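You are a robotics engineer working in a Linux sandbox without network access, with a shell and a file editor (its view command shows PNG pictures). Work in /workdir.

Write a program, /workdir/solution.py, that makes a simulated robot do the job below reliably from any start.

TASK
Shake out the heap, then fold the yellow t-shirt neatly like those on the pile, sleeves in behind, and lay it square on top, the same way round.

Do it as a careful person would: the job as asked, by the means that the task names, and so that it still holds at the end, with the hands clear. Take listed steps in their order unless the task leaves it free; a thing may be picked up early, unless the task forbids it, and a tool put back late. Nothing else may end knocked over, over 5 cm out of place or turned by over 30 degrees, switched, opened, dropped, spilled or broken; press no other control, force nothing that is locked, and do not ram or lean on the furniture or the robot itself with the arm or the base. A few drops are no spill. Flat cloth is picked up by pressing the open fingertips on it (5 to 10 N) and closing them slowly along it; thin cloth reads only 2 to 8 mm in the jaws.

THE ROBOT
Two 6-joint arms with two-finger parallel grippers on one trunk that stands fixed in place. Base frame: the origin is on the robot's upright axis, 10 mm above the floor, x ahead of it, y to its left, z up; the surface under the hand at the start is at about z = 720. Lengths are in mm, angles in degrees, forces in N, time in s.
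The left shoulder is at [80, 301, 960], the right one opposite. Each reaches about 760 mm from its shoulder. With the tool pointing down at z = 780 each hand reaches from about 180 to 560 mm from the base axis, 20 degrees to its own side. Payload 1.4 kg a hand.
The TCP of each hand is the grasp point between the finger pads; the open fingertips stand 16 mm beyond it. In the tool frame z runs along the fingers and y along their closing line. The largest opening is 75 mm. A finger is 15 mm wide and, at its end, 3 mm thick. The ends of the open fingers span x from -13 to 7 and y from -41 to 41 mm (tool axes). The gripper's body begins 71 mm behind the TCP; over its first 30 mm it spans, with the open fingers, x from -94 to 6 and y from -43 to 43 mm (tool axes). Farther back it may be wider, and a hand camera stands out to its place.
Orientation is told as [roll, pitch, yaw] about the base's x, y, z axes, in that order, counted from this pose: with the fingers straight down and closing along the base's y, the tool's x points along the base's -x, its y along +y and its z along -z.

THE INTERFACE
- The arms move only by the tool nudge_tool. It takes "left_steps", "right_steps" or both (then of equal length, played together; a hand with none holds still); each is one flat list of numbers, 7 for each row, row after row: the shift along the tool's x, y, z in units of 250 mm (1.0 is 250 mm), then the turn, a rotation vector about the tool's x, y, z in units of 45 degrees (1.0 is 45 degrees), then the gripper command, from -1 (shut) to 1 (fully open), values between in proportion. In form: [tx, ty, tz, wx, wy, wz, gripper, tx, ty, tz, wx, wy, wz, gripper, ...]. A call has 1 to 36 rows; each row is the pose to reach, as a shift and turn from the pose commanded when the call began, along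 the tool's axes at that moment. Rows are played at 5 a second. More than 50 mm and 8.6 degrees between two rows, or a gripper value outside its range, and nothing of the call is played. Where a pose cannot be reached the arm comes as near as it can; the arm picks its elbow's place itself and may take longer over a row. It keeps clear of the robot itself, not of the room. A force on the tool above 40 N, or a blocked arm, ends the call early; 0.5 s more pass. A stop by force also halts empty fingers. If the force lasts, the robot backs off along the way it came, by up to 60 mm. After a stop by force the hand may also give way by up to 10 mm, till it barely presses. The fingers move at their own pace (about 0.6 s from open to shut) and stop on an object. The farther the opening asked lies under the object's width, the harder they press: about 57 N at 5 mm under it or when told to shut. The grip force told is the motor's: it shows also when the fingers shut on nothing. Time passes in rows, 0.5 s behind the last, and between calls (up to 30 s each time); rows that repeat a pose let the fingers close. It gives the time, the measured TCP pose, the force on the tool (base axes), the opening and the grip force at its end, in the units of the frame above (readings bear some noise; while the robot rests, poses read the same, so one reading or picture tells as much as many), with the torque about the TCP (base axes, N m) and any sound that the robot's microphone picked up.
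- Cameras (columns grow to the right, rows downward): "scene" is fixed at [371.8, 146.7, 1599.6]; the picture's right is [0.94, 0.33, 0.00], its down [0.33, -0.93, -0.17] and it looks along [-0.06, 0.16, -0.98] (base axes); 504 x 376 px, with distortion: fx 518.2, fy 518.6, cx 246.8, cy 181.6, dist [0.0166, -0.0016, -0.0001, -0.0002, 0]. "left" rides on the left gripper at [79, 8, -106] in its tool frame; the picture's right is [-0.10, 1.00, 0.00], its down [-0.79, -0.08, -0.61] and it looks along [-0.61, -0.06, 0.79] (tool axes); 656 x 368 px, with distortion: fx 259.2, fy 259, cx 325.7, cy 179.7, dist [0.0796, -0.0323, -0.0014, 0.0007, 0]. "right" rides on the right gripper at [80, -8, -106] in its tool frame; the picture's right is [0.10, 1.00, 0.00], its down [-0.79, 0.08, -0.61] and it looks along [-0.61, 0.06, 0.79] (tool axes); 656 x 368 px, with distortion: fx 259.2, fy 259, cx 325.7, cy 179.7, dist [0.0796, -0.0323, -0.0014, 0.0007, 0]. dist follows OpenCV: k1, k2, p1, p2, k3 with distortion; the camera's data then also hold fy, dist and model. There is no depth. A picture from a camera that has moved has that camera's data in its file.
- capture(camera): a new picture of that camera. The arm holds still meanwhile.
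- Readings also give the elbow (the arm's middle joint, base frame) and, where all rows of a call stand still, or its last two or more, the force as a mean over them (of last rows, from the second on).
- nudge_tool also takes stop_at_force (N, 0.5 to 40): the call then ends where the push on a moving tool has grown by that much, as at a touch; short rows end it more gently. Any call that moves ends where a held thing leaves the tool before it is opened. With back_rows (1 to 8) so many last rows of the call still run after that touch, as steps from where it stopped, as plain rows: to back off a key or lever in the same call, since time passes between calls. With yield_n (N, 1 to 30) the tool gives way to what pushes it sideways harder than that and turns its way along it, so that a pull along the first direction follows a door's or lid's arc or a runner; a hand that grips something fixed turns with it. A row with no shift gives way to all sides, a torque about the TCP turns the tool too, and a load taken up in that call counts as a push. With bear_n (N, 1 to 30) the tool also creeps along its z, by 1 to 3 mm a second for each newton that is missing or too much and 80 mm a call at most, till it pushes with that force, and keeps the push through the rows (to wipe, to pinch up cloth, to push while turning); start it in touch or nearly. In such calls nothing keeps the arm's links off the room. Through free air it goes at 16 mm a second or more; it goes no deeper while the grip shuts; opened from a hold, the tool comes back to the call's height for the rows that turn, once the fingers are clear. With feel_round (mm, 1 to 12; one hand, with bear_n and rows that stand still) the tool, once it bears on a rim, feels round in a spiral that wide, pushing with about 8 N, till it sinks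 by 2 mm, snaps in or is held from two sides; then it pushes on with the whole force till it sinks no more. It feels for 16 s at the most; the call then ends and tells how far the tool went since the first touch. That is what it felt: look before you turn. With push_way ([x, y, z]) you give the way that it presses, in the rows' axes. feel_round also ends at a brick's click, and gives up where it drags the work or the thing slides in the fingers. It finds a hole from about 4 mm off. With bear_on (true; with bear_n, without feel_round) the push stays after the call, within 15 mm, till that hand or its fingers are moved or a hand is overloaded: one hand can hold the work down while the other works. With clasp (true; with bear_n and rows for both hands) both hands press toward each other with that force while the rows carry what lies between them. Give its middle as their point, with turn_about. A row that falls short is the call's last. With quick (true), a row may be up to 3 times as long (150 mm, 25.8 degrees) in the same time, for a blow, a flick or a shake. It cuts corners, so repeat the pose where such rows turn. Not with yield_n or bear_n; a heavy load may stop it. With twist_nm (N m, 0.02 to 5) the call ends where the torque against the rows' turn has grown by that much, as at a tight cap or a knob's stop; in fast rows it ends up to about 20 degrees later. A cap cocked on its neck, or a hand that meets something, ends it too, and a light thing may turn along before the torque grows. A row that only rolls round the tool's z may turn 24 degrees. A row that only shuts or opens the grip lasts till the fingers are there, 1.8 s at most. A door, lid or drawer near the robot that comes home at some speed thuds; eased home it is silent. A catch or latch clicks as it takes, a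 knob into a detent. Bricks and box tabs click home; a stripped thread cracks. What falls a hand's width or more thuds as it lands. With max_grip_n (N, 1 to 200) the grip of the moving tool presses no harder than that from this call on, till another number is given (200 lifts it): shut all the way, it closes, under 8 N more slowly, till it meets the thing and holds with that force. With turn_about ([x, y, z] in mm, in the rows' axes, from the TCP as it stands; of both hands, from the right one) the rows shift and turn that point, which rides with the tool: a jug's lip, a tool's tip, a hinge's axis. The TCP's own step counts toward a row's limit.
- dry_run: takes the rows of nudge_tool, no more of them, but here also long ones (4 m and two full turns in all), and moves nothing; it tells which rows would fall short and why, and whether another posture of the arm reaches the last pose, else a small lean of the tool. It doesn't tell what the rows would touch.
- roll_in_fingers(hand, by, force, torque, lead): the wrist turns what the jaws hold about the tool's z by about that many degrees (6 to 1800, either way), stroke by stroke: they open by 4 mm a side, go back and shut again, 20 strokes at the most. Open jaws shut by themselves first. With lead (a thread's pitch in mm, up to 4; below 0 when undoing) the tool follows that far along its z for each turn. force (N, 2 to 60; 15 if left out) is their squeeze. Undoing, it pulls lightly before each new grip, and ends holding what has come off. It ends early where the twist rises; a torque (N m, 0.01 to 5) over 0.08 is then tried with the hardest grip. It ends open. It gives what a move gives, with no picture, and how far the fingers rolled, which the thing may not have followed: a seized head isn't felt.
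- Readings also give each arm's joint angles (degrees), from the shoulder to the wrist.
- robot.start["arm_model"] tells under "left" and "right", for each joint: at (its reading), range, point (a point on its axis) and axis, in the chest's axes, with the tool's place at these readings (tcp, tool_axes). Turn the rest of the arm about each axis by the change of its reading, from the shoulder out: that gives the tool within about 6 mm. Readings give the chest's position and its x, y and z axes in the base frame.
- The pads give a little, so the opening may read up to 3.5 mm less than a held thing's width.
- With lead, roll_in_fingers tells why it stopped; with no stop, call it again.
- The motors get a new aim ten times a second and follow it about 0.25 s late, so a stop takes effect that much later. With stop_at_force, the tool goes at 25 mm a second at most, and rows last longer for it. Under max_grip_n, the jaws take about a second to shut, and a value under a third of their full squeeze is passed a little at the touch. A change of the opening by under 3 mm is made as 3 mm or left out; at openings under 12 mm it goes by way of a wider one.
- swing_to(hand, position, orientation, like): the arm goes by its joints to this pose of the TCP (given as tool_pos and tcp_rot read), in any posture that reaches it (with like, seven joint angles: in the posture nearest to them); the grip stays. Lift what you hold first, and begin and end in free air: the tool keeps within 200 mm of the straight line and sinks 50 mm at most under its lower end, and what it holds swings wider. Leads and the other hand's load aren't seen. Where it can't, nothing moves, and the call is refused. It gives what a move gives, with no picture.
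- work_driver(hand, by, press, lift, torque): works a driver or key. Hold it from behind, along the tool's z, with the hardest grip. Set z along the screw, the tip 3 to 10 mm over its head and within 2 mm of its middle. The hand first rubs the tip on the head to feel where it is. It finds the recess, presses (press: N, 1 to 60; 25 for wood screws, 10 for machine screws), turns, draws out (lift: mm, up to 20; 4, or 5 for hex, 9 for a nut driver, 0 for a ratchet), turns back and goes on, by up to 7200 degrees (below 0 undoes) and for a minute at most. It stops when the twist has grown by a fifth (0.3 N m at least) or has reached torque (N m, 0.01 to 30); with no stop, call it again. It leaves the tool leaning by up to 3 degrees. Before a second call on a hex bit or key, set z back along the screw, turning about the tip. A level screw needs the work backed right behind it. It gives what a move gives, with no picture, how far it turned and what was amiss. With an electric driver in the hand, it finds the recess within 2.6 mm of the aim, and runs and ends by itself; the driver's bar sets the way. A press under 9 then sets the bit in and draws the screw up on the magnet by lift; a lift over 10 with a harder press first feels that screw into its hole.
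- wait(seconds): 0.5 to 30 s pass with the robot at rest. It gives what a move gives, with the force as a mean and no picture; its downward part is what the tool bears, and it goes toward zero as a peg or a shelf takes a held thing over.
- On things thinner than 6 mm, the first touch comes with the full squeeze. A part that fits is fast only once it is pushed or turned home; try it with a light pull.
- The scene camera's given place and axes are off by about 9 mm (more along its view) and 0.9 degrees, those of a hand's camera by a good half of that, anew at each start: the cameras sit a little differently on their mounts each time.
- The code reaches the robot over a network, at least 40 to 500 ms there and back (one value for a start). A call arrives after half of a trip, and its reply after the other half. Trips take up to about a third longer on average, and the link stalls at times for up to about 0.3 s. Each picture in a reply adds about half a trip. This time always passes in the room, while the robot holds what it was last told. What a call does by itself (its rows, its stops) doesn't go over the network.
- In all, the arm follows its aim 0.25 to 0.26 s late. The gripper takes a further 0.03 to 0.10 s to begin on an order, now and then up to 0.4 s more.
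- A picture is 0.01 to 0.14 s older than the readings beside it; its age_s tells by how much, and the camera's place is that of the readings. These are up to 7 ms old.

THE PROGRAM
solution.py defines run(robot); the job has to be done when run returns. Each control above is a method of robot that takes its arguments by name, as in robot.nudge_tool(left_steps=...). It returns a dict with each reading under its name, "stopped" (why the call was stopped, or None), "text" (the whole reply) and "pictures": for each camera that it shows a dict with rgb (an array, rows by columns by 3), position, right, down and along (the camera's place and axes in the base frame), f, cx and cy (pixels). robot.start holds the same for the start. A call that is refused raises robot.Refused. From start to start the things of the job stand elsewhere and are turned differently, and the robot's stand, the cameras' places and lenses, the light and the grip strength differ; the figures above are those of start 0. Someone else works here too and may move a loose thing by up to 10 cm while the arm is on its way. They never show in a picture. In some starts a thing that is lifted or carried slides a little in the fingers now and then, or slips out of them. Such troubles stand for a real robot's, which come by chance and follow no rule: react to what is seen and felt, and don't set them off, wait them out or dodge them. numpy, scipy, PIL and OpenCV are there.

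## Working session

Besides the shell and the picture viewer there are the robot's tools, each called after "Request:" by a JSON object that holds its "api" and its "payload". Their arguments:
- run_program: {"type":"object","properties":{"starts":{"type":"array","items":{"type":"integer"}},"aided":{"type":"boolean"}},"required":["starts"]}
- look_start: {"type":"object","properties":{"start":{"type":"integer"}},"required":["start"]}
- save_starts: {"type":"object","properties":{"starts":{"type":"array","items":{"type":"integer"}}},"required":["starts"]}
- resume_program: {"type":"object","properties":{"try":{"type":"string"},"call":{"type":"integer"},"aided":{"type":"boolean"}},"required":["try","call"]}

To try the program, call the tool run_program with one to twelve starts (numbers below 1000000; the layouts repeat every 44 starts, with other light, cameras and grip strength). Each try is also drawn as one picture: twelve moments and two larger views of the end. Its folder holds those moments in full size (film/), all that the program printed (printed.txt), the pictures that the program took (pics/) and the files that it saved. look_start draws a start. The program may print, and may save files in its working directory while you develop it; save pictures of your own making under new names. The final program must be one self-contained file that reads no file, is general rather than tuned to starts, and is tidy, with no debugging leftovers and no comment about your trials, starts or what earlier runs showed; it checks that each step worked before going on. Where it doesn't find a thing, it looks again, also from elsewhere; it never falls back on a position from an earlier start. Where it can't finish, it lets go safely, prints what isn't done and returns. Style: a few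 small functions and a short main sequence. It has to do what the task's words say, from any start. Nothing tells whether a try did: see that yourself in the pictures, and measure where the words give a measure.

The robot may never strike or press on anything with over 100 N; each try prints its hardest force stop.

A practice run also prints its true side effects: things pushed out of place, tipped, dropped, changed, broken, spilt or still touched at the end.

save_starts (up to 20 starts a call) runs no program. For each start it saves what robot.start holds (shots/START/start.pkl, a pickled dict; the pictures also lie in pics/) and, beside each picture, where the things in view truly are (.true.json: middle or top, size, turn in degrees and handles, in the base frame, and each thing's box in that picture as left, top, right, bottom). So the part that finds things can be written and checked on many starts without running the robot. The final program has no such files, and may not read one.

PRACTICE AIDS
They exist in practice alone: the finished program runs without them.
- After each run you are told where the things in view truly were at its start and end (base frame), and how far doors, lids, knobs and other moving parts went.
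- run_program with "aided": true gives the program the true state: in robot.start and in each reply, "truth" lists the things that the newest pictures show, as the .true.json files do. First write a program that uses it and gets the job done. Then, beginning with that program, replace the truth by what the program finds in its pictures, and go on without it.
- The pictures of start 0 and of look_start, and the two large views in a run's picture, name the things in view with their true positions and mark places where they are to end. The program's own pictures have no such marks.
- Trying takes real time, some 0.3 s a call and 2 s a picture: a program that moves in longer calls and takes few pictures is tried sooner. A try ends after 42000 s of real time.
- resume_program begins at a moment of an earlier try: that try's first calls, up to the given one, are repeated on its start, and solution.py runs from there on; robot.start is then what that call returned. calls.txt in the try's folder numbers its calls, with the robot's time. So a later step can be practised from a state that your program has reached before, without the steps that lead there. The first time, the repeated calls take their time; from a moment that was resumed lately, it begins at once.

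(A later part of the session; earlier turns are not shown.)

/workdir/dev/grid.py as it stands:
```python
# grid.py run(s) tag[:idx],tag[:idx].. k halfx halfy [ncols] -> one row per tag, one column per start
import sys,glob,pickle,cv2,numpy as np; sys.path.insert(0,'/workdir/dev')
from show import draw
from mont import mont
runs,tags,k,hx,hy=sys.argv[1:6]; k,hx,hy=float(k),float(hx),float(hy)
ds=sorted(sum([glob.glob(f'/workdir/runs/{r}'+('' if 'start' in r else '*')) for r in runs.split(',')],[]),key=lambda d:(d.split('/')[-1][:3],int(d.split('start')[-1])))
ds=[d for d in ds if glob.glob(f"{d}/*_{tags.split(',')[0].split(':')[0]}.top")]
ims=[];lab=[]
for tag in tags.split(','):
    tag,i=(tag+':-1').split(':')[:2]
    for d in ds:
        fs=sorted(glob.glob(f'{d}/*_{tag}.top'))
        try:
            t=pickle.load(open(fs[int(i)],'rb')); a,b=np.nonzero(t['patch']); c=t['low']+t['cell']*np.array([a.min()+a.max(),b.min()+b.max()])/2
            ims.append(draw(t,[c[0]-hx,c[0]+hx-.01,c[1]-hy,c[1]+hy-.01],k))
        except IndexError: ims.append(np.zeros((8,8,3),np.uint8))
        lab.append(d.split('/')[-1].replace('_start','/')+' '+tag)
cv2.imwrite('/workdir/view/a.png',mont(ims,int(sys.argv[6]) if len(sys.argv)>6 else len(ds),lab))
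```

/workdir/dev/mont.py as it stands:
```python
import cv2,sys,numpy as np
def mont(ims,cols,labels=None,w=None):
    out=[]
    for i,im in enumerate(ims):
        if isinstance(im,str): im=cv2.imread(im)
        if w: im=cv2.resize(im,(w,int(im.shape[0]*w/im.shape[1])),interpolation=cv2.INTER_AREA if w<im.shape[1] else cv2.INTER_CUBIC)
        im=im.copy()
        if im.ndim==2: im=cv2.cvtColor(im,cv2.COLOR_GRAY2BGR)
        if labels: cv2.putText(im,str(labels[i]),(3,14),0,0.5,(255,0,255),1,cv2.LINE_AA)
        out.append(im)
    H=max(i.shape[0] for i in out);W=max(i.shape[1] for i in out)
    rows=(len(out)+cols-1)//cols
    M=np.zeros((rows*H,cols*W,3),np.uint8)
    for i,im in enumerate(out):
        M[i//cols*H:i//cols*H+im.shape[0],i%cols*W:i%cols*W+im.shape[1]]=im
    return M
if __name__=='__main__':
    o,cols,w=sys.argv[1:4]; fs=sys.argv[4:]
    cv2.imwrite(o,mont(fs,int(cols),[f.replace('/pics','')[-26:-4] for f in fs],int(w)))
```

```bash
cd /workdir && cat src/c_rig.py src/d_calibrate.py
```

```text
# ---------------------------------------------------------------- the robot

class Rig:
    """Both arms and their cameras, with the errors of their readings taken out.

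    A hand's state is: at (x, y), h (of its lowest point over the table), yaw, lean, roll, spin, grip (opening) and press (N).
    """

    def __init__(self, robot):
        self.robot, self.reading = robot, robot.start
        self.table = 730.0
        self.error = {hand: np.zeros(len(LIKELY_ERROR)) for hand in HANDS}
        self.state, self.command, self.mount = {hand: dict(grip=OPEN) for hand in HANDS}, {}, {}
        for hand in HANDS:
            tip, axes = self.read_pose(hand)
            picture = robot.start["pictures"][hand]
            lens = np.stack([picture[k] for k in ("right", "down", "along")], -1)
            self.mount[hand] = axes.T @ (picture["position"] - tip), axes.T @ lens
        self.take_bearings()
        self.read_state()

    def read_pose(self, hand):
        axes = Rotation.from_euler("xyz", self.reading[hand + "_tcp_rot"], degrees=True).as_matrix() @ DOWN
        return self.reading[hand + "_tool_pos"] + axes @ TIP, axes

    def true_pose(self, hand):
        tip, axes = pose_for(hand, joints_for(hand, *self.read_pose(hand)) + self.error[hand][JOINTS])
        return tip + self.error[hand][BASE], axes

    def read_state(self):
        for hand in HANDS:
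            tip, axes = self.true_pose(hand)
            yaw, pitch, roll = Rotation.from_matrix(axes @ DOWN).as_euler("ZYX", degrees=True)
            self.state[hand] = dict(at=tip[:2], h=tip[2] - self.table, yaw=yaw, lean=-pitch, roll=roll, spin=0,
                                    grip=self.state[hand]["grip"], press=0)

    def take_bearings(self):
        """Make the poses now read the commanded ones."""
        for hand in HANDS:
            self.command[hand] = self.read_pose(hand)
            with suppress(self.robot.Refused):
                self.robot.swing_to(hand=hand, position=list(self.reading[hand + "_tool_pos"]),
                                    orientation=list(self.reading[hand + "_tcp_rot"]),
                                    like=list(self.reading[hand + "_joint angles"]))

    def aim(self, hand, state):
        """The joint angles to command for a state, turning and leaning the hand where it must; or None."""
        error, spin = self.error[hand], 0
        tip = np.append(state["at"], self.table + state["h"]) - error[BASE]
        for _ in range(3):
            wrist = (joints_for(hand, tip, tool_axes(state["yaw"], state["lean"], state["roll"], spin)) - error[JOINTS])[5]
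            spin += np.clip(state["spin"] - spin, JOINT_MIN[5] + 3 - wrist, JOINT_MAX[5] - 3 - wrist)
        options = tool_axes(state["yaw"] + EVASIONS[:, 0], state["lean"] + EVASIONS[:, 1], state["roll"], spin)
        tips = tip + np.outer(abs(options[:, 2, :2]) @ [FINGER_HALF, state["grip"] / 2], [0, 0, 1])
        joints = joints_for(hand, tips, options) - error[JOINTS]
        usable = within_range(joints)
        for part in (tips + options @ LENS, tips + options @ MOTOR):
            usable &= (abs(part) > TRUNK).any(-1) & (part[:, 2] > self.table + 38)
        if not usable.any():
            return None
        joints = joints[usable.argmax()]
        links = [SHOULDER_OUT, UPPER_ARM * heading(joints[1])[1], FOREARM * heading(joints[1] + joints[2])[1]]
        levers = length(state["at"] - ARM_BASE[hand]) - np.cumsum(links)
        joints[1:4] += np.degrees(state["press"] * levers / JOINT_STIFFNESS)
        return joints

    def way_to(self, hand, start, goal, count):
        """Evenly spaced joint angles and openings from one state to another: straight if possible."""
        states = [{key: value + (goal[key] - value) * k / count for key, value in start.items()} for k in range(1, count + 1)]
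        aims = {k: joints for k, state in enumerate(states, 1) if (joints := self.aim(hand, state)) is not None}
        if count not in aims:
            raise Failed(f"{np.round(goal['at'])} is out of the {hand} hand's reach")
        return [np.append(aims[min(n for n in aims if n >= k)], state["grip"]) for k, state in enumerate(states, 1)]

    def move(self, ways, quick=False, step=None):
        """Take each hand through its list of waypoints; a waypoint names what changes. Quick moves go by the joints."""
        step, turn = step or (110 if quick else 45), 24 if quick else 8
        state = dict(self.state)
        rows = {hand: [np.append(joints_for(hand, *self.command[hand]), state[hand]["grip"])] for hand in ways}
        for points in zip(*ways.values()):
            goals = {hand: {key: np.asarray(point.get(key, value), float) for key, value in state[hand].items()}
                     for hand, point in zip(ways, points)}
            count = max(point.get("rows", 1) for point in points)
            for hand in () if quick else ways:
                count = max(count, steps_between(hand, rows[hand][-1], *self.way_to(hand, state[hand], goals[hand], 1), step, turn))
            for aims in zip(*[self.way_to(hand, state[hand], goals[hand], count) for hand in ways]):
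                parts = max(steps_between(hand, rows[hand][-1], aim, max(step, 48), turn) for hand, aim in zip(ways, aims))
                for hand, aim in zip(ways, aims):
                    rows[hand] += list(np.linspace(rows[hand][-1], aim, parts + 1)[1:])
            state.update(goals)
        self.state = state
        for first in range(1, len(rows[hand]), 36):
            self.play({hand: [(*pose_for(hand, row[:6]), row[6]) for row in rows[hand][first:first + 36]] for hand in ways}, quick)

    def play(self, rows, quick):
        steps = {}
        for hand, poses in rows.items():
            tip0, axes0 = self.command[hand]
            steps[hand + "_steps"] = [float(value) for tip, axes, grip in poses for value in (
                *axes0.T @ (tip - axes @ TIP - tip0 + axes0 @ TIP) / 250,
                *Rotation.from_matrix(axes0.T @ axes).as_rotvec(degrees=True) / 45,
                np.clip(2 * grip / OPEN - 1, -1, 1))]
            self.command[hand] = poses[-1][:2]
        try:
            self.reading = self.robot.nudge_tool(quick=quick, **steps)
            trouble = self.reading["stopped"] or next((key for key in self.reading if "out of reach" in key), None)
        except self.robot.Refused as refusal:
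            trouble = str(refusal)
        if trouble:
            short = max(length((self.read_pose(hand)[0] - self.command[hand][0])[:2]) for hand in rows)
            self.take_bearings()
            if self.reading.get("stopped") or short > 20:
                self.read_state()
                raise Failed(trouble)

    def camera(self, picture, error):
        """The true place and axes of the camera that took a picture."""
        offset, lens = self.mount[picture["hand"]]
        tip, axes = pose_for(picture["hand"], picture["joints"] + error[JOINTS])
        turn = Rotation.from_rotvec(error[LENS_TURN], degrees=True).as_matrix()
        return tip + error[BASE] + axes @ (offset + error[LENS_SHIFT]), axes @ turn @ lens

    def look(self, hand, **where):
        """Take a picture with a hand's camera from a waypoint."""
        self.move({hand: [{"grip": OPEN, "roll": 0, "spin": 0, "press": 0, **where}, {}]}, quick=True)
        return self.picture(hand)

    def picture(self, hand):
        picture = dict(self.robot.capture(camera=hand)["pictures"][hand], hand=hand)
        picture.update(place=picture["position"], axes=np.stack([picture[k] for k in ("right", "down", "along")], -1))
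        offset, lens = self.mount[hand]
        axes = picture["axes"] @ lens.T
        tip = picture["place"] - axes @ offset
        picture.update(joints=joints_for(hand, tip, axes), free=clear_of_gripper(picture, tip, axes))
        picture["place"], picture["axes"] = self.camera(picture, self.error[hand])
        return picture

    def park(self, hand):
        """Raise a hand, upright if it can be, and take it aside."""
        state = dict(self.state[hand], h=max(self.state[hand]["h"], 160), press=0)
        raised = [point for point in (dict(state, roll=0), state) if self.aim(hand, point) is not None]
        self.move({hand: raised[:1] + [dict(PARK[hand], roll=0, spin=0, press=0, grip=OPEN)]}, quick=True)

    def holds(self, hand, least=0.7):
        return self.reading[hand + "_gripper_width"] > least


# ---------------------------------------------------------------- getting to know the place

def find_print(rig):
    """Where the print of the pile's top shirt is."""
    pictures = []
    for y, yaw in ((-20, 0), (-200, 0), (-120, -30), (60, 10)):
        pictures.append(rig.look(RIGHT, at=(275, y), h=250, yaw=yaw, lean=-5))
        view = TopView(pictures[-1:], rig.table + 40)
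        for patch in view.garments():
            spot, strength = view.printed(patch)
            print('patch', patch.sum() * 4, spot, strength)  # DEV
            if strength > 0.2 and view.seen[length(view.xy - spot) < 45].all():
                return np.append(spot, rig.table + 40), pictures[-1]
    raise Failed("the pile is not to be seen")


def viewpoints(rig, hand, mark):
    """Widely differing waypoints from which a hand's camera sees the mark."""
    options = np.array(list(product(range(-100, 101, 10), range(-20, 41, 10), range(-30, 31, 15),
                                    range(-36, 37, 12), (240, 300, 360))), float)
    turn, lean, roll, aside, distance = options.T
    yaw = bearing(mark[:2] - ARM_BASE[hand]) + turn
    axes = tool_axes(yaw, lean, roll)
    ray = np.stack(np.broadcast_arrays(-0.36, np.tan(np.radians(aside)), 1), -1)
    lens = mark - np.einsum("nij,nj->ni", axes, ray * (distance / length(ray))[:, None])
    tip = lens - axes @ LENS
    usable = (within_range(joints_for(hand, tip, axes)) & within_range(joints_for(hand, tip + [0, 0, FINGER_HALF], axes))
              & (tip[:, 0] > 235) & (lens[:, 0] > 210) & (tip[:, 2] > mark[2] + 110) & (lens[:, 2] > mark[2] + 0.65 * distance))
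    for part in (LENS, MOTOR, WRIST):
        usable &= length((tip + axes @ part)[:, :2] - ARM_BASE[hand] * [1, -1]) > 260  # clear of the other arm
    for wish_turn, wish in product((-90, 0, 90), ((-20, 0, -36, 240), (30, 0, -36, 360), (30, 0, 36, 240), (-20, 0, 36, 360))):
        k = np.argmin(length((options - [wish_turn, *wish]) / [10, 15, 40, 12, 80]) + 1e3 * ~usable)
        yield dict(at=tip[k, :2], h=tip[k, 2] - rig.table, yaw=yaw[k], lean=lean[k], roll=roll[k])


def sight(picture, pattern, mark):
    """The pixel at which a picture shows the pattern that lies near the mark, or None."""
    view = TopView([picture], mark[2], None, mark[:2] - 120, mark[:2] + 120, 1.0)
    if not view.cloth.any():
        return None
    view.rgb[~view.seen] = np.median(view.rgb[view.cloth], 0)
    match = cv2.matchTemplate(view.rgb, pattern, cv2.TM_CCOEFF_NORMED)
    middle = view.xy[np.unravel_index(match.argmax(), match.shape)] + (np.array(pattern.shape[:2]) - 1) / 2
    if match.max() < 0.7 or not view.seen[length(view.xy - middle) < 18].all():
        return None
    return project(picture, picture["place"], picture["axes"], np.append(middle, mark[2]))


def calibrate(rig):
    """Find the errors of joints and camera mounts by watching the pile's print from many sides."""
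    rig.park(LEFT)
    mark, picture = find_print(rig)
    pattern = TopView([picture], mark[2], None, mark[:2] - 30, mark[:2] + 30.5, 1.0).rgb
    sightings = []
    for hand in (RIGHT, LEFT):
        pictures = [rig.look(hand, **where) for where in viewpoints(rig, hand, mark)]
        found = [(picture, pixel) for picture in pictures if (pixel := sight(picture, pattern, mark)) is not None]
        rig.park(hand)
        print(hand, 'found', len(found))  # DEV
        if len(found) < 7:
            raise Failed("the pile's print was lost from view")
        sightings += found

    def misfit(x):
        errors = dict(zip(HANDS, np.split(x[3:], 2)))
        off = [project(picture, *rig.camera(picture, errors[picture["hand"]]), mark + x[:3]) - pixel for picture, pixel in sightings]
        return np.concatenate([np.ravel(off) / 0.7, x[3:] / np.tile(LIKELY_ERROR, 2)])

    fit = least_squares(misfit, np.zeros(3 + 2 * len(LIKELY_ERROR)), loss="soft_l1", f_scale=2)
    print('fit', np.abs(fit.fun[:-30]).mean().round(2), *np.split(fit.x[3:], 2), mark + fit.x[:3])  # DEV
    if np.abs(fit.fun[:2 * len(sightings)]).mean() > 3.5:
        raise Failed("the pile did not lie still")
    rig.error = dict(zip(HANDS, np.split(fit.x[3:], 2)))
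    rig.read_state()
    return mark + fit.x[:3]


def touch(rig, hand, spot, above):
    """The height at which the fingertips, coming down from above, meet the table."""
    over = dict(at=spot, yaw=bearing(spot - ARM_BASE[hand]), lean=0, roll=0, grip=35, h=170)
    rig.move({hand: [over, dict(h=above + 15)]}, quick=True)
    for h in np.arange(above, above - 120, -7.0):
        rig.move({hand: [dict(h=h)]})
        tip, axes = rig.true_pose(hand)
        reached = tip[2] - FINGER_HALF * abs(axes[2, 0]) - rig.table
        if reached - h > 13:
            rig.move({hand: [dict(h=170)]}, quick=True)
            return reached
    raise Failed("the table was not found")


def look_down(rig, hand, direction):
    """A picture, from high up, of the band of table that runs in this direction from the arm's base."""
    side = -1 if hand == LEFT else 1
    turn = dict(yaw=direction + 85 * side, lean=-16, roll=-28 * side)
    tip = np.append(ARM_BASE[hand] + 345 * heading(direction), 453) - tool_axes(**turn) @ LENS
    return rig.look(hand, at=tip[:2], h=tip[2], **turn)


def survey(rig, hand, near, height, ignore=None):
    """The garment nearest to a point, looked at from above until all of its outline has been seen."""
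    first = bearing(near - ARM_BASE[hand])
    directions = sorted(set(np.clip(first + 18 * np.arange(-4.5, 5), -64, 64)), key=lambda d: abs(d - first))
    pictures = [look_down(rig, hand, directions.pop(0))]
    while directions:
        pictures.append(look_down(rig, hand, directions.pop(0)))
        view = TopView(pictures, rig.table + height, ignore)
        patches = view.garments()
        if patches:
            patch = min(patches, key=lambda p: length(view.xy[p] - near).min())
            hidden = view.xy[ndimage.binary_dilation(patch, iterations=5) & ~view.seen & (view.xy[..., 0] > TRUNK[0])]
            wanted = [d for d in map(bearing, hidden - ARM_BASE[hand]) if abs(d) < 70]
            if len(wanted) < 10:
                return Garment(view, patch)
            directions.sort(key=lambda d: abs(d - wanted[0]))
    raise Failed("the garment could not be seen whole")


def find_pile(rig, near, top):
    """The top shirt of the pile as a box that points toward its collar."""
    shirt = survey(rig, RIGHT, near, top - 8)
    pile = shirt.box(bearing(shirt.points.mean(0) - shirt.mark))
    print('pile', pile.middle, round(pile.direction), pile.size, round(top), pile.local(shirt.mark)); rig.pb = (pile.middle, pile.direction, pile.size); rig.ph = top  # DEV
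    return Box(pile.middle, pile.direction, pile.size, top)


def bare_spot(wish, shirt, pile):
    """The spot nearest to the wished one where nothing lies on the table."""
    spots = np.array(list(product(range(250, 460, 10), range(0, 650, 10))), float)
    free = (length(spots[:, None] - shirt.points[::20]).min(1) > 55) & ~pile.covers(spots, 70)
    return spots[np.argmin(length(spots - wish) + 1e4 * ~free)]


def prepare(rig):
    """Calibrate the arms, feel for the table, and find the pile and the heap."""
    mark = persist(3, calibrate, rig)
    pile = find_pile(rig, mark[:2], mark[2] - rig.table)
    rig.park(RIGHT)
    heap = survey(rig, LEFT, WORK_MIDDLE, 4, pile)
    table = touch(rig, LEFT, bare_spot((430, 550), heap, pile), pile.top - 20)
    rig.park(LEFT)
    rig.error[RIGHT][BASE][2] += table - touch(rig, RIGHT, bare_spot((260, 220), heap, pile), table + 14)
    rig.table += table
    pile.top -= table
    rig.read_state()
    rig.park(RIGHT)
    return pile
```

```bash
cd /workdir && cat src/e_spread.py src/g_main.py dev/main.py
```

```text
# ---------------------------------------------------------------- handling cloth

def pinch(rig, grips, opening, force, sweep=0, least=0.7):
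    """Pick up cloth under each hand's waypoint; where too little is caught, try again farther in.

    With sweep, the hand starts so far outward and comes in as it closes, to take an edge through all its layers.
    """
    def inward(grip, by):
        return grip["at"] + by * heading(grip["inward"])

    rig.move({hand: [READY[hand], {**grip, "at": inward(grip, -sweep), "grip": opening}, dict(h=45)]
              for hand, grip in grips.items()}, quick=True)
    for farther in (0, 12, 24):
        rig.move({hand: [dict(at=inward(grip, farther - sweep), h=30, grip=opening, rows=3), dict(h=12), dict(h=1, rows=2),
                         dict(press=force, rows=3), dict(at=inward(grip, farther), grip=0, press=1.3 * force, rows=max(5, opening // 7)),
                         dict(press=force, rows=2), dict(h=12, press=0)] for hand, grip in grips.items()})
        grips = {hand: grip for hand, grip in grips.items() if not rig.holds(hand, least)}
        if not grips:
            return
        hands(rig, grips)  # DEV
        opening, force = opening + 4, force + 0.7
    raise Failed("the cloth was not caught")


def carry(rig, ways, **how):
    """Move with cloth in the hands and make sure that it is still there."""
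    rig.move(ways, **how)
    if not all(rig.holds(hand) for hand in ways):
        raise Failed("the cloth slipped out")


def abreast(span, way):
    """Waypoints for both hands side by side, from the right hand's (x, y, h, lean)."""
    return {LEFT: [dict(at=(x, y + span), h=h, yaw=20, lean=lean) for x, y, h, lean in way],
            RIGHT: [dict(at=(x, y), h=h, yaw=bearing((x, y) - ARM_BASE[RIGHT]), lean=lean) for x, y, h, lean in way]}


def let_go(rig, hands):
    rig.move({hand: [dict(grip=35, h=rig.state[hand]["h"] + 2, rows=3), dict(h=rig.state[hand]["h"] + 60)] for hand in hands})


def grip_at(hand, spot, inward, lean=20, h=80):
    return dict(at=spot, h=h, inward=inward, yaw=bearing(spot - ARM_BASE[hand]), lean=lean)


def can_pick(rig, hand, spot, pile):
    """Whether a hand reaches a spot on the table with its camera clear of the table and the pile."""
    joints = rig.aim(hand, dict(grip_at(hand, spot, 0), h=0, roll=0, spin=0, grip=0, press=0))
    if joints is None or spot[0] < 225:
        return False
    tip, axes = pose_for(hand, joints)
    lens = tip + axes @ LENS
    return lens[2] - rig.table > (68 if pile.covers(lens[:2], 35) else 42)


def hand_over(rig, spot, yaw=0, lean=0, roll=0):
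    """Lay what the left hand holds where the right hand can take it."""
    start = rig.state[LEFT]["at"]
    high = np.clip(length(start - spot) / 3, 20, 130)
    carry(rig, {LEFT: [dict(at=(start + spot) / 2, h=high, lean=lean), dict(at=spot, h=14, yaw=yaw, roll=roll)]})
    let_go(rig, [LEFT])


def swing(rig, start, end, pivot, direction):
    """Bear on the cloth with the left hand and slide that spot round a pivot, which trails after it."""
    first, last = start - pivot, end - pivot
    way, turn, tail = [(start, 0)], 0, pivot
    for t in np.linspace(0, 1, 9)[1:]:
        at = pivot + (length(first) * (1 - t) + length(last) * t) * heading(bearing(first) + t * wrap(bearing(last) - bearing(first)))
        tail = at - length(first) * heading(bearing(at - tail))
        way.append((at, wrap(bearing(at - tail) - bearing(first))))
    yaw = wrap(2 * direction + 140 + way[-1][1]) / 2 + 20 - way[-1][1] / 2
    rig.move({LEFT: [dict(at=start, h=110, yaw=yaw, lean=0, roll=0, spin=0, grip=OPEN), dict(h=55)]}, quick=True)
    rig.move({LEFT: [dict(h=15), dict(h=3, press=2, rows=3), *[dict(at=at, yaw=yaw + turn) for at, turn in way[1:]], {},
                     dict(h=23, press=0, rows=2), dict(h=100)]}, step=28)


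def slide(rig, shirt, shift, direction):
    """Draw a flat shirt over the table by a spot near its leading side."""
    way = shift / length(shift)
    start = shirt.points.mean(0) + 95 * way
    swing(rig, start, start + shift, start - 1000 * way, direction)


def set_down(rig):
    """Lower whatever the hands hold, let it go and move them aside."""
    holding = [hand for hand in HANDS if rig.state[hand]["grip"] < 10 and rig.holds(hand)]
    aloft = any(rig.state[hand]["h"] > 150 for hand in holding)
    with suppress(Failed):
        if aloft and len(holding) == 2:
            lay_away(rig, length(rig.state[LEFT]["at"] - rig.state[RIGHT]["at"]))
        elif aloft:
            hand, spot = (LEFT, WORK_MIDDLE) if LEFT in holding else (RIGHT, HANDOVER + [0, 50])
            rig.park(RIGHT if hand == LEFT else LEFT)
            rig.move({hand: [dict(grip_at(hand, spot, 0, 40, rig.state[hand]["h"]), roll=0, spin=0), dict(h=70)]})
    with suppress(Failed):
        rig.move({hand: [dict(grip=50, press=0, rows=4)] for hand in HANDS})
    for hand in HANDS:
        with suppress(Failed):
            rig.park(hand)


# ---------------------------------------------------------------- spreading the shirt

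def cuffs(shirt):
    """Grips for what are most likely the cuffs; the right hand's comes first.

    They are the side ends of an open shirt and the far ends of a heap. A shirt laid out by other points has one farthest away.
    """
    hull = cv2.convexHull(shirt.points[shirt.points[:, 0] > 215].astype(np.float32))[:, 0]
    apart = length(hull[:, None] - hull)
    first = apart.max(1).argmax() if shirt.area < 55000 else hull[:, 0].argmax()
    ends = hull[[first, apart[first].argmax()]]
    for half in (HALF_SHIRT, HALF_FLOPPED):
        place, overlap = shirt.as_spread(half, half)
        if overlap > 0.8:
            ends = [hull[np.argmax(hull @ heading(place.direction + turn))] for turn in (-105, 105)]
    near, far = sorted(ends, key=lambda end: length(end - ARM_BASE[RIGHT]))
    return [grip_at(hand, shirt.farthest(bearing(end - other), 12, length(shirt.points - end) < 80), bearing(other - end), h=150)
            for hand, end, other in ((RIGHT, near, far), (LEFT, far, near))]


def lay_away(rig, span):
    """Lower the hanging shirt onto the table with the side that faces the robot up."""
    carry(rig, abreast(span, [(250, 230, 400, 50), (245, 240, 310, 40), (390, 255, 160, 45), (500, 265, 60, 50)]), step=38)


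def shake_out(rig, right, left):
    """Lift the shirt by two grips, stretch it until it holds the hands back, and shake it; gives their distance."""
    pinch(rig, {LEFT: left, RIGHT: right}, 28, 4)
    span = np.clip(length(left["at"] - right["at"]), 220, CUFF_SPAN - 100)
    carry(rig, {hand: [dict(h=150, lean=42)] + way for hand, way in abreast(span, [(420, 180, 430, 60)]).items()})
    for span in np.linspace(span, CUFF_SPAN, 5)[1:]:
        carry(rig, abreast(span, [(420, 180, 430, 60)]), step=30)
        if length(rig.true_pose(LEFT)[0] - rig.true_pose(RIGHT)[0]) < span - 22:
            span -= 22
            break
    print('span', round(span))  # DEV
    carry(rig, abreast(span, [(480, 180, 480, 72), (380, 180, 400, 52)] * 3 + [(420, 180, 430, 60)]), quick=True, step=140)
    return span


def faces_robot(rig, span):
    """Whether the hanging shirt has its print on the robot's side."""
    lay_away(rig, span)
    carry(rig, {LEFT: [dict(at=(445, 650), h=130, yaw=0, lean=10), {}]})
    view = TopView([rig.picture(LEFT)], rig.table + 15)
    for patch in view.garments(): keep(rig, Garment(view, patch))  # DEV
    return any(Garment(view, patch).face_up for patch in view.garments()[:1])


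def change_hands(rig, pile):
    """Put the cuffs down so that each hand can take the other's; gives the new grips."""
    let_go(rig, [RIGHT])
    rig.park(RIGHT)
    hand_over(rig, HANDOVER, *V('over', (0, 45, 0), (0, 42, 35), (75, 40, 0), (0, 0, 40)))
    shirt = survey(rig, LEFT, HANDOVER + [80, 80], 4, pile)
    return (grip_at(RIGHT, shirt.farthest(-110, 12, length(shirt.points - HANDOVER) < 75), 60, 32),
            grip_at(LEFT, shirt.farthest(-60, 12, shirt.points[:, 0] > HANDOVER[0] + 80), 120))


def lay_out(rig, span):
    """Swing the hanging shirt's hem away and lay it down on the side that faces the robot."""
    carry(rig, abreast(span, [(470, 155, 395, 72)] * 6), step=20)
    carry(rig, abreast(span, [(525, 155, 395, 80), (580, 155, 395, 88), (580, 155, 395, 88), (578, 155, 325, 80), (545, 155, 235, 66),
                              (497, 155, 165, 54), (449, 155, 115, 45), (403, 155, 82, 40), (360, 153, 62, 36), (321, 152, 54, 30)]),
          quick=True, step=140)
    let_go(rig, HANDS)


def open_shoulders(rig, shirt, place):
    """Turn back the shoulders, which have flopped over while the shirt hung by its cuffs."""
    rig.cycle = n = getattr(rig, 'cycle', 0) + 1  # DEV
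    along, across = place.local(shirt.points).T
    middle = along[abs(across) < 60]
    crease, seams = middle.min(), middle.min() + SHIRT_LENGTH - np.ptp(middle) + np.arange(-55, -14)
    grips, ways = {}, {}
    for hand, side in SIDES.items():
        lines = [[place.at(u - 0.48 * v, side * (SHOULDER + v)) for v in range(-35, 30, 2)] for u in seams]
        flap = seams[shirt.shade(lines).mean(1).argmax()] - (11 - side) - crease
        grips[hand] = dict(at=place.at(crease + flap, side * SHOULDER), h=80, inward=180, yaw=-62 * side, lean=25, roll=V('tilt', 0, 6) * side)
        print('flap', hand, round(crease), round(flap), grips[hand]["at"])  # DEV
        arc = [dict(at=place.at(crease + (flap + t / 20) * heading(t)[0], side * (SHOULDER + t / 30)), yaw=-side * (62 + t / 10),
                    h=12 + 0.8 * flap * heading(t)[1], roll=-side * t / 4.5) for t in range(30, 181, 30)]
        ways[hand] = [dict(point, at=np.maximum(point["at"], (188, 0))) for point in arc]
    pinch(rig, grips, 26, 2.8)
    hands(rig)  # DEV
    carry(rig, ways, step=25)
    rig.move({hand: [dict(grip=25, rows=3), dict(at=rig.state[hand]["at"] + [14, 0], h=45),
                     dict(at=rig.state[hand]["at"] + [90, 0], h=130, roll=0)] for hand in HANDS})


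def lies_open(shirt):
    """Where the shirt begins if it lies open on its face, collar toward the robot; else None."""
    place, overlap = shirt.as_spread()
    _, printed = shirt.view.printed(shirt.patch & (abs(place.local(shirt.view.xy)[..., 1]) < 90))
    return place if overlap > 0.85 and printed < 0.1 and abs(place.direction) < 25 else None


def ready_to_fold(shirt):
    """Whether the shirt lies open at full length, clear of the table's edge."""
    place = lies_open(shirt)
    if not place or place.middle[0] < 200:
        return False
    along, across = place.local(shirt.points).T
    print('spread', place.middle.round(), round(place.direction), [round(np.ptp(along[abs(across - v) < 25])) for v in (-70, 70)])  # DEV
    return all(np.ptp(along[abs(across - v) < 25]) > SHIRT_LENGTH - 42 for v in (-70, 70))


def spread_step(rig, shirt, pile):
    """Do what brings the shirt nearer to lying flat on its face, collar toward the robot."""
    right, left = cuffs(shirt)
    place, overlap = shirt.as_spread(HALF_FLOPPED, HALF_FLOPPED)
    opened = lies_open(shirt)
    if opened and opened.middle[0] < 200:
        slide(rig, shirt, np.array([235 - opened.middle[0], 95]), opened.direction)
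    elif overlap > 0.86 and abs(place.direction) < 15:
        off = LAID - place.at(HALF_FLOPPED[0, 0], -SHOULDER)
        print('laid off', off.round(), round(place.direction))  # DEV
        if off[0] > 20 or off @ heading(60) < -20:
            slide(rig, shirt, off, place.direction)
        else:
            open_shoulders(rig, shirt, place)
    elif not can_pick(rig, RIGHT, right["at"], pile):
        spot = next((spot for spot in np.linspace(right["at"], HANDOVER, 20) if can_pick(rig, RIGHT, spot, pile)), HANDOVER)
        pinch(rig, {LEFT: grip_at(LEFT, right["at"], right["inward"], 0, 150)}, 28, 4)
        hand_over(rig, spot + 25 * heading(bearing(HANDOVER - right["at"])))
    else:
        span = shake_out(rig, right, left)
        if span > CUFF_SPAN - 60 and not faces_robot(rig, span):
            span = shake_out(rig, *change_hands(rig, pile))
        lay_out(rig, span)


def spread(rig, pile):
    """Work on the shirt until it lies flat on its face."""
    near = WORK_MIDDLE
    for _ in range(9):
        rig.park(RIGHT)
        shirt = survey(rig, LEFT, near, 4, pile)
        near = shirt.points.mean(0)
        checkpoint(rig, 'spread')  # DEV
        if ready_to_fold(shirt):
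            return shirt
        if _ > 3 or getattr(rig, 'cycle', 0) and not lies_open(shirt): break  # DEV
        try:
            spread_step(rig, shirt, pile)
        except Failed as failure:
            print("starting afresh:", failure)
            set_down(rig)
    raise Failed("the shirt could not be spread out")


# ---------------------------------------------------------------- the job

def run(robot):
    rig = Rig(robot)
    try:
        pile = prepare(rig)
        shirt = spread(rig, pile)
        shirt = fold_side(rig, shirt, pile, -1)
        shirt = draw_near(rig, shirt, pile)
        shirt = fold_side(rig, shirt, pile, 1)
        shirt = fold_across(rig, shirt, pile)
        lay_on_pile(rig, shirt, pile)
        rig.park(RIGHT)
    except Failed as failure:
        set_down(rig)
        print("The shirt does not lie neatly folded on the pile:", failure)
def stage(rig, name, pile):
    rig.pb = (pile.middle, pile.direction, pile.size); rig.ph = pile.top; checkpoint(rig, name); TAG[0] = name
STAGES = dict(spread=lambda rig, shirt, pile: spread(rig, pile), right=lambda *a: fold_side(*a, -1), near=draw_near, sides=lambda *a: fold_side(*a, 1), across=fold_across, lay=lay_on_pile)
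def main(robot, at=None):
    order = list(STAGES); shirt = None; SEED[0] = str(robot.start['right_tool_pos'])
    if at:
        rig = resume(robot, *at[:2]); pile = Box(*rig.pb, rig.ph); order = order[order.index(at[2]):order.index(at[3]) + 1]; TAG[0] = 'was'
        if at[2] != 'spread': shirt = survey(rig, LEFT, np.array([420, 340]), 18 if at[2] in ('flip', 'lay') else 6, pile)
    else:
        rig = Rig(robot); pile = prepare(rig)
    for name in order:
        stage(rig, name, pile); shirt = STAGES[name](rig, shirt, pile)
        if name in ('sides', 'across', 'flip'): b = shirt.box(0); print('BOX', name, b.middle.round(), round(b.direction), b.size.round(), robot.shirt and (robot.shirt['lies_open'], round(robot.shirt['top_z'] - rig.table)))
        if name in ('across', 'flip'): inspect(rig, LEFT, b.middle, name)
        if name == 'lay':
            pile = Box(*rig.pb, rig.ph); inspect(rig, RIGHT, pile.middle, 'end'); rig.park(RIGHT); stage(rig, 'end', pile); keep(rig, shirt, polys=[corners(pile)]); b = shirt.box(pile.direction)
            print('END', pile.local(b.middle), round(b.direction - pile.direction), b.size - pile.size, pile.local(shirt.mark))
            if robot.shirt: truth_in(rig)
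```

```bash
cd /workdir && cat src/f_fold.py
```

```text
# ---------------------------------------------------------------- folding

def outermost(shirt, place, side, first, last):
    """Where to take hold of the spread shirt's side edge, between two distances from its collar."""
    along = place.local(shirt.points)[:, 0]
    return shirt.farthest(place.direction + 90 * side, 17, (along > first) & (along < last))


def turn_in(rig, place, start, end, high, low, lean, roll):
    """Take the edge of the cloth and lay it over sideways, in an arc so high and ending so low."""
    side = np.sign(place.local(start)[1])
    inward = -side * place.axes[1]
    last = dict(at=end + 45 * inward, h=low, yaw=place.direction, lean=lean, spin=0, grip=0, press=0)
    roll = next((r for r in range(roll, 0, -5) if rig.aim(LEFT, dict(last, roll=side * r)) is not None), 0)
    print('turn in', start, place.local(start), place.local(end), roll)  # DEV
    pinch(rig, {LEFT: dict(at=start, h=110, inward=bearing(inward), yaw=place.direction, lean=lean, roll=-8 * side)}, 44, 3, 10, 1.0)
    carry(rig, {LEFT: [dict(at=start + (end - start) * (1 - heading(t)[0]) / 2, h=8 + (low - 4) * t / 180 + high * heading(t)[1],
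                            roll=side * min(roll, t / 3)) for t in range(30, 181, 30)]}, step=30)
    rig.move({LEFT: [dict(at=end + 3 * inward, h=low, grip=16, rows=3), dict(at=end + 40 * inward, h=low + 12, rows=3), dict(h=110)]})


def fold_side(rig, shirt, pile, side):
    """Fold a side and its sleeve onto the back, narrower at the hem, which is to lie hidden."""
    place, _ = shirt.as_spread(right_half=HALF_STRIP if side > 0 else HALF_SHIRT)
    print('place', place.middle, place.direction, _)  # DEV
    for band, u, v, narrower, arc in (((360, 370), 365, 154, V('hem', 0, 4), (50, 16, 18, 40)), (SLEEVE_BAND, 110, 220, V('sleeve', 2, 8), (75, 22, 0, 40))):
        for _ in range(4):
            start = outermost(shirt, place, side, *band)
            out = side * place.local(start)[1]
            if out < 105:
                break
            try:
                turn_in(rig, place, start, place.at(u, side * (pile.size[1] - narrower - min(v, out + 55))), *arc)
            except Failed as failure:
                print("trying again:", failure)
                set_down(rig)
            shirt = survey(rig, LEFT, place.at(210, 0), 6, pile)
        else:
            raise Failed("a side of the shirt does not stay folded")
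    return shirt


def draw_near(rig, shirt, pile):
    """Swing the half folded shirt, one end after the other, to where both hands reach it."""
    for _ in range(6):
        place, _ = shirt.as_spread(right_half=HALF_STRIP)
        collar, hem = place.at(10, 0), place.at(415, 0)
        print('near', collar.round(), hem.round(), round(_, 2))  # DEV
        if hem[1] > max(STRIP_Y + 35, collar[1] - 40) or hem[0] < HEM_X - 22:
            start, end, pivot = place.at(315, -45), hem, collar
        elif collar[1] > STRIP_Y + 15:
            start, end, pivot = place.at(110, -45), collar, hem
        else:
            return shirt
        rise = np.degrees(np.arcsin(np.clip((STRIP_Y - pivot[1]) / length(end - pivot), -0.7, 0.7)))
        turn = np.sign(end[0] - pivot[0]) * rise - place.direction
        farther = max(HEM_X - collar[0] - 405 * heading(rise)[0], 0) * (end is hem)
        swing(rig, start, pivot + length(start - pivot) * heading(bearing(start - pivot) + turn) + [farther, 0], pivot, place.direction)
        shirt = survey(rig, LEFT, (collar + hem) / 2 - [0, 80], 6, pile)
    raise Failed("the shirt could not be drawn near")


def astride(box, span, way):
    """Waypoints for the hands at both sides of a box, leaning toward each other, from (u, h, lean, flip).

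    flip turns what they hold forward over its end.
    """
    return {hand: [dict(at=box.at(u, side * span / 2), h=h, yaw=box.direction - 90 * side, lean=lean, roll=0,
                        spin=90 + side * flip) for u, h, lean, flip in way] for hand, side in SIDES.items()}


def take_shoulders(rig, shirt, strip):
    """Take both shoulders of the strip; gives the distance of the hands at which they hold it taut."""
    along, across = strip.local(shirt.points).T
    grips, bite = {}, 26
    for hand, side in SIDES.items():
        u = along[side * across > 40].min() + 35
        edge = side_edges(shirt, strip, u)[hand]
        point, = astride(strip, 2 * (abs(edge) - bite), [(u, 130, 14, 0)])[hand]
        grips[hand] = dict(point, inward=point["yaw"])
    pinch(rig, grips, 2 * bite + 8, 3.2, 10, 1.4)
    return length(grips[LEFT]["at"] - grips[RIGHT]["at"]) + 14


def flat_part(rig, line, width):
    """The middle line of the part of the strip that still lies flat, and how far along it the left hand sees cloth."""
    hand, picture = rig.state[LEFT]["at"], rig.picture(LEFT)
    view = TopView([dict(picture, free=picture["free"] + 1)], rig.table + 8, None, hand - (0, 15), hand + (150, 90), 1.0)
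    edge = line.local(view.xy[:, :-3][view.cloth[:, :-3] & ~view.cloth[:, 1:-2] & view.seen[:, 3:]])
    if len(edge) < 20:
        raise Failed("the hem is not where it should be")
    fit = least_squares(lambda x: np.polyval(x, edge[:, 0]) - edge[:, 1], [0, np.percentile(edge[:, 1], 75)],
                        bounds=([-0.2, -300], [0.2, 300]), loss="cauchy", f_scale=2)
    end = edge[abs(fit.fun) < 6, 0].max()
    slope = 0.7 * fit.x[0]
    print('flat', round(end), round(np.polyval(fit.x, end) - width / 2), round(bearing((1, fit.x[0]))))  # DEV
    return Box(line.at(0, np.polyval(fit.x, end) - slope * end - width / 2), line.direction + bearing((1, slope))), end


def fold_across(rig, shirt, pile):
    """Roll the shoulders over onto the hem, low so that the sleeves stay in, drawing the strip nearer between the rolls."""
    def rolled(box, way):
        return astride(box, span, [(u, h, 45, 180) for u, h in way])

    strip = shirt.box(0)
    width = np.ptp(list(side_edges(shirt, strip, strip.size[0] / 2 - 40).values()))
    span = take_shoulders(rig, shirt, strip)
    flat = line = Box(strip.at(284 - strip.middle[0], 0), strip.direction)
    carry(rig, astride(line, span, [(-12, 20, 32, 0), (-6, 32, 34, 40), (8, 42, 38, 90), (30, 44, 45, 140), (52, 44, 45, 180)]), step=22)
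    for way in ([(135, 42), (145, 22)], [(25, 55), (120, 55), (143, 40), (148, 22)]):
        carry(rig, rolled(flat, way), step=22)
        snap(rig, 'roll')  # DEV
        back = np.clip(258 - flat_part(rig, line, width)[1], 6, 100)
        rig.move({hand: [dict(h=5, press=4.5, rows=4), point, {}, dict(h=30, press=0, rows=2)]
                  for hand, (point,) in rolled(line, [(back, 5)]).items()}, step=18)
        snap(rig, 'roll')  # DEV
        flat, hem = flat_part(rig, line, width)
    last = hem + V('past', 26, 36)
    carry(rig, rolled(flat, [(back + 10, 65), (last - 25, 78), (last + 5, 45), (last, 12)]), step=22)
    draw_away(rig, flat, 20)
    rig.park(RIGHT)
    return survey(rig, LEFT, flat.at(last - 60, 0), 18, pile)


def draw_away(rig, box, opening):
    """Open both hands and draw them off to the sides of a box, which flattens the edges that they held."""
    with suppress(Failed):
        rig.move({hand: [dict(at=rig.state[hand]["at"] + side * out * box.axes[1], h=rig.state[hand]["h"] + up, grip=opening, rows=4)
                         for out, up in ((3, -7), (55, 5), (58, 70))] for hand, side in SIDES.items()})


def at_side(box, u, v, h, tilt, lean=0, **more):
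    """A waypoint at a box's side, the jaws closing across it and their tips tilted toward its middle line."""
    return dict(at=box.at(u, v), h=h, yaw=box.direction, lean=lean, roll=-np.sign(v) * tilt, **more)


def side_edges(garment, box, u):
    along, across = box.local(garment.points).T
    return {LEFT: across[abs(along - u) < 8].max(), RIGHT: across[abs(along - u) < 8].min()}


def scoop(rig, box, u, edges, bite, drag, least):
    """Take side edges through all their layers: one finger pins the cloth while the other slides under it."""
    def stance(edge, grip, **more):
        tilt = np.degrees(np.arcsin(14 / max(grip, 27)))
        return at_side(box, u, edge - np.sign(edge) * (bite + grip * (drag - heading(tilt)[0] / 2)), tilt=tilt, grip=grip, **more)

    rig.move({hand: [READY[hand], stance(edge, OPEN, h=130), dict(h=55)] for hand, edge in edges.items()}, quick=True)
    for bite in (bite, bite + 8, bite + 16):
        rig.move({hand: [stance(edge, OPEN, h=40, rows=3), dict(h=12), dict(h=1, rows=2), dict(press=5, rows=3),
                         *[stance(edge, grip, h=1, rows=2) for grip in (55, 38, 25, 14, 0, 0)], dict(h=12, press=0)]
                  for hand, edge in edges.items()})
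        hands(rig, edges); snap(rig, 'scoop')  # DEV
        edges = {hand: edge for hand, edge in edges.items() if not rig.holds(hand, least)}
        if not edges:
            return
    raise Failed("not all layers were caught")


def lay_on_pile(rig, shirt, pile):
    """Hang the packet by its shoulders and hem, and lay it on the pile from the fold on, drawing it out smooth."""
    def way(box, points):
        return {hand: [at_side(box, u, v + SIDES[hand] * taut, h, 40, lean) for u, h, lean in points] for hand, v in held.items()}

    rig.park(LEFT)
    packet, top = shirt.box(0), pile.top
    pile = find_pile(rig, pile.middle, top)
    tips = packet.local(shirt.points)[:, 0].max()
    u, taut = tips - (V('past') + 58), 6
    hang = u + packet.size[0] / 2
    print('hang', round(hang), 'length', round(tips + packet.size[0] / 2))  # DEV
    scoop(rig, packet, u, side_edges(shirt, packet, u), V('bite', 32, 37), 0.3, 6.3)
    held = {hand: packet.local(rig.state[hand]["at"])[1] for hand in HANDS}
    lean = 25
    carry(rig, way(packet, [(u, 50, 0), (u - 25, 130, lean), (u - 50, top + hang + 45, lean)]), step=22)
    goal = Box(pile.at(-(tips + packet.size[0] / 2) / 2, -4), pile.direction)
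    first = max(10, *[205 - goal.at(0, v)[0] for v in held.values()])
    carry(rig, way(goal, [(first, top + hang + 45, lean)]), step=25)
    carry(rig, way(goal, [(first, top + hang + 15, lean)] * 5))
    snap(rig, 'over')  # DEV
    carry(rig, way(goal, [(max(hang * f, first), top + 28 + (hang - 35) * g, lean * g) for f, g in ((0.1, 1), (0.4, 0.82), (0.68, 0.58), (0.9, 0.28), (1.06, 0))]
                   + [(hang + 2, top + 12, 0)]), step=15)
    snap(rig, 'over')  # DEV
    draw_away(rig, goal, 40)
    rig.park(LEFT)
    survey(rig, RIGHT, pile.middle, top + 20); rig.robot.shirt and truth_in(rig)  # DEV
    pat(rig, pile, (25, -30, -80))
    survey(rig, RIGHT, pile.middle, top + 20); rig.robot.shirt and truth_in(rig)  # DEV
    pat(rig, pile, (55, 0, -55), V('pat', 3, 7))  # DEV
    return survey(rig, RIGHT, pile.middle, top + 20)


def pat(rig, pile, stations, force=3):
    """Press the puffs out of the pile's top with the open fingers."""
    for u, v in product(stations, (-40, 40)):
        rig.move({RIGHT: [dict(at=pile.at(u, v), h=pile.top + 65, yaw=pile.direction, lean=0, roll=0, spin=0, grip=OPEN)]}, quick=True)
        rig.move({RIGHT: [dict(h=pile.top + 8, rows=4), dict(press=force, rows=3), dict(h=pile.top + 65, press=0, rows=3)]})
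```

```bash
cd /workdir; cat dev/hooks.py; cat dev/mk2.sh dev/sum.sh; for d in runs/095*; do echo $d; cat $d/*.log $d/printed.txt 2>/dev/null | grep ^TRUE | cut -c1-230; done; python3 dev/grid.py 095 sides,across,lay 1.6 215 150 7
```

```text
# ======== DEV HOOKS
import builtins, json, pickle, time, traceback, glob
np.set_printoptions(suppress=True, precision=1, linewidth=200)
def print(*a):
    with open('log.txt', 'a') as f: builtins.print(*a, file=f)
class Spy:
    def __init__(s, robot, n=0):
        s.r = robot; s.start = robot.start; s.Refused = robot.Refused; s.n = n; s.t0 = time.time(); s.shirt = None; s.pile = None; s.rig = None; s.t = 0
    def __getattr__(s, name):
        def call(**kw):
            s.n += 1
            r = getattr(s.r, name)(**kw)
            for t in r.get('truth', []):
                if name == 'capture' and t['name'] == 'yellow t-shirt': s.shirt = t; s.own = np.array(t['own_corners'] + [t['neck']])
                if t['name'].startswith('folded') and (s.pile is None or t['centre'][2] >= s.pile['centre'][2] - 5): s.pile = t
            if name == 'nudge_tool' and s.rig:
                rig = s.rig; rig.reading = r; o = f"[{s.n} t={r['time_s']:.0f} w={time.time()-s.t0:.0f}]"
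                for a in HANDS:
                    if a + '_steps' in kw:
                        p, R = rig.true_pose(a)
                        o += f" {a[0].upper()} {(p-[0,0,rig.table]).round().astype(int)} l{np.degrees(np.arctan2(-R[2,0],-R[2,2])):.0f} e{(rig.read_pose(a)[0]-rig.command[a][0]).round().astype(int)} g{r[a+'_gripper_width']}"
                print(o, r['stopped'] or '', *[l for l in r['text'].split('\n') if 'out of reach' in l or 'sound' in l])
            return r
        return call
_look = Rig.picture
def save(rig, p, name):
    s = rig.robot; f = f'{s.n:03d}_{name}'
    cv2.imwrite(f + '.png', p['rgb'][:, :, ::-1])
    d = {k: v for k, v in p.items() if k not in ('rgb', 'free')}
    if 'place' in p: d.update(position=p['place'], right=p['axes'][:, 0], down=p['axes'][:, 1], along=p['axes'][:, 2]); pickle.dump(dict(p, zt=rig.table, shirt=s.shirt, pile=s.pile), open(f + '.pkl', 'wb'))
    json.dump({**{k: (v.tolist() if isinstance(v, np.ndarray) else v) for k, v in d.items()}, 'shirt': s.shirt, 'zt': float(rig.table)}, open(f + '.json', 'w'))
def look(self, hand, **where):
    p = _look(self, hand, **where); save(self, p, TAG[0] + '_' + hand); return p
Rig.picture = look
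TAG = ['cal']
def snap(rig, name='f'):
    save(rig, rig.robot.capture(camera='scene')['pictures']['scene'], name + '_scene')
    s = rig.robot
    if s.shirt: print(f'[{s.n}] own', s.own.astype(int).tolist(), 'open', s.shirt['lies_open'], 'top', round(s.shirt['top_z'] - rig.table))
def checkpoint(rig, name):
    s = rig.robot; pickle.dump({k: v for k, v in vars(rig).items() if k != 'robot'}, open(f'rig{s.n}.pk', 'wb')); print('CHECKPOINT', name, s.n)
def resume(robot, run, n):
    rig = Rig.__new__(Rig); vars(rig).update(pickle.load(open(f'/workdir/runs/{run}/rig{n}.pk', 'rb'))); rig.robot = robot; robot.n = n; robot.rig = rig; [v.setdefault('spin', 0) for v in rig.state.values()]; return rig
_init = Rig.__init__
def init(self, robot): robot.rig = self; _init(self, robot)
Rig.__init__ = init
def run(robot):
    try: main(Spy(robot))
    except Exception: print(traceback.format_exc()); builtins.print('CRASH')
_survey = survey
def survey(rig, hand, near, height, ignore=None):
    return keep(rig, _survey(rig, hand, near, height, ignore))
def keep(rig, g, **more):
    s = rig.robot
    v = g.view; im = v.rgb.astype(np.uint8)
    pickle.dump(dict(rgb=im, seen=v.seen, known=v.known, patch=g.patch, low=v.low, cell=v.cell, shirt=s.shirt, pile=s.pile, **more), open(f'{s.n:03d}_{TAG[0]}.top', 'wb'))
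    print(f'[{s.n}] survey {TAG[0]} area {g.area:.0f} print {v.printed(g.patch)[1]:.3f}', (s.own[:, :2].astype(int).tolist(), s.shirt['lies_open'], round(s.shirt['top_z'] - rig.table)) if s.shirt else '')
    return g
def hands(rig, which=HANDS):
    for a in which: im = rig.robot.capture(camera=a)['pictures'][a]['rgb'][70:270, 200:460, ::-1]; cv2.imwrite(f'{rig.robot.n:03d}_{a[0]}.hand.png', im)
def corners(b): return [b.at(i * b.size[0] / 2, j * b.size[1] / 2) for i, j in ((-1, -1), (-1, 1), (1, 1), (1, -1))]
def variant(first):
    import os
    return max(int(d[:3]) for d in os.listdir('/workdir/runs') if os.path.exists(f'/workdir/runs/{d}/film.png')) + 1 - first
def truth_in(rig):
    s, p = rig.robot.shirt, rig.robot.pile; b = Box(p['centre'][:2], p['yaw'] + 90)
    print('TRUE corners', b.local(np.array(s['corners'])[:, :2]).astype(int).tolist(), 'own', np.c_[b.local(rig.robot.own[:, :2]), rig.robot.own[:, 2] - p['foot_top_z'][1]].astype(int).tolist(), 'top', s['top_z'] - p['foot_top_z'][1], s['lies_open'])
import zlib
CHOSEN = {}; SEED = ['']
def ticket(name):
    import os
    for k in range(99):
        try: os.mkdir(f'/workdir/dev/tickets/{name}{k}'); return k
        except FileExistsError: pass
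        except OSError: return zlib.crc32((name + SEED[0]).encode())
def V(name, *options):
    if name not in CHOSEN:
        k, n = ticket(name), len(options)
        CHOSEN[name] = options[np.random.default_rng(zlib.crc32(f'{name}{k // n}'.encode())).permutation(n)[k % n]]; print('VAR', name, CHOSEN[name])
    return CHOSEN[name]
def inspect(rig, hand, near, name):
    side = -1 if hand == LEFT else 1; d = bearing(near - ARM_BASE[hand]); P = []; old = TAG[0]; TAG[0] = 'x'
    turn = dict(yaw=d + 85 * side, lean=-16, roll=-28 * side)
    for r, k in ((370, 5), (320, 8), (260, 5), (340, 17), (330, -3)):
        tip = np.append(ARM_BASE[hand] + r * heading(d - side * k), 435) - tool_axes(**turn) @ LENS
        with suppress(Failed): P.append(rig.look(hand, at=tip[:2], h=tip[2], **turn))
    pickle.dump(dict(P=P, zt=rig.table, near=near, pb=rig.pb, ph=rig.ph), open(f'{rig.robot.n:03d}_{name}.stereo', 'wb')); TAG[0] = old
#!/bin/bash
cd /workdir; (cat src/[a-y]_*.py dev/hooks.py -) > solution.py; python3 -m py_compile solution.py
rm -rf dev/tickets; mkdir -m 777 dev/tickets
#!/bin/bash
cd /workdir; date +%d-%H:%M; for d in $(ls -d runs/$1* | sort -t t -k3 -n); do echo "${d#runs/}: $(grep -h -E "${2:-^spread|CHECK|BOX|END|Failed|afresh|Error}" $d/log.txt | grep -v raise | sed -e 's/CHECKPOINT //' -e 's/<run_path>.//' -e 's/^VAR //' | cut -c1-${W:-70} | tr -s ' ' | tr '\n' ';')"; done
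runs/095_start46
runs/095_start51
runs/095_start52
runs/095_start53
runs/095_start54
runs/095_start56
runs/095_start57
runs/095_start58
runs/095_start60
runs/095_start62
runs/095_start63
```

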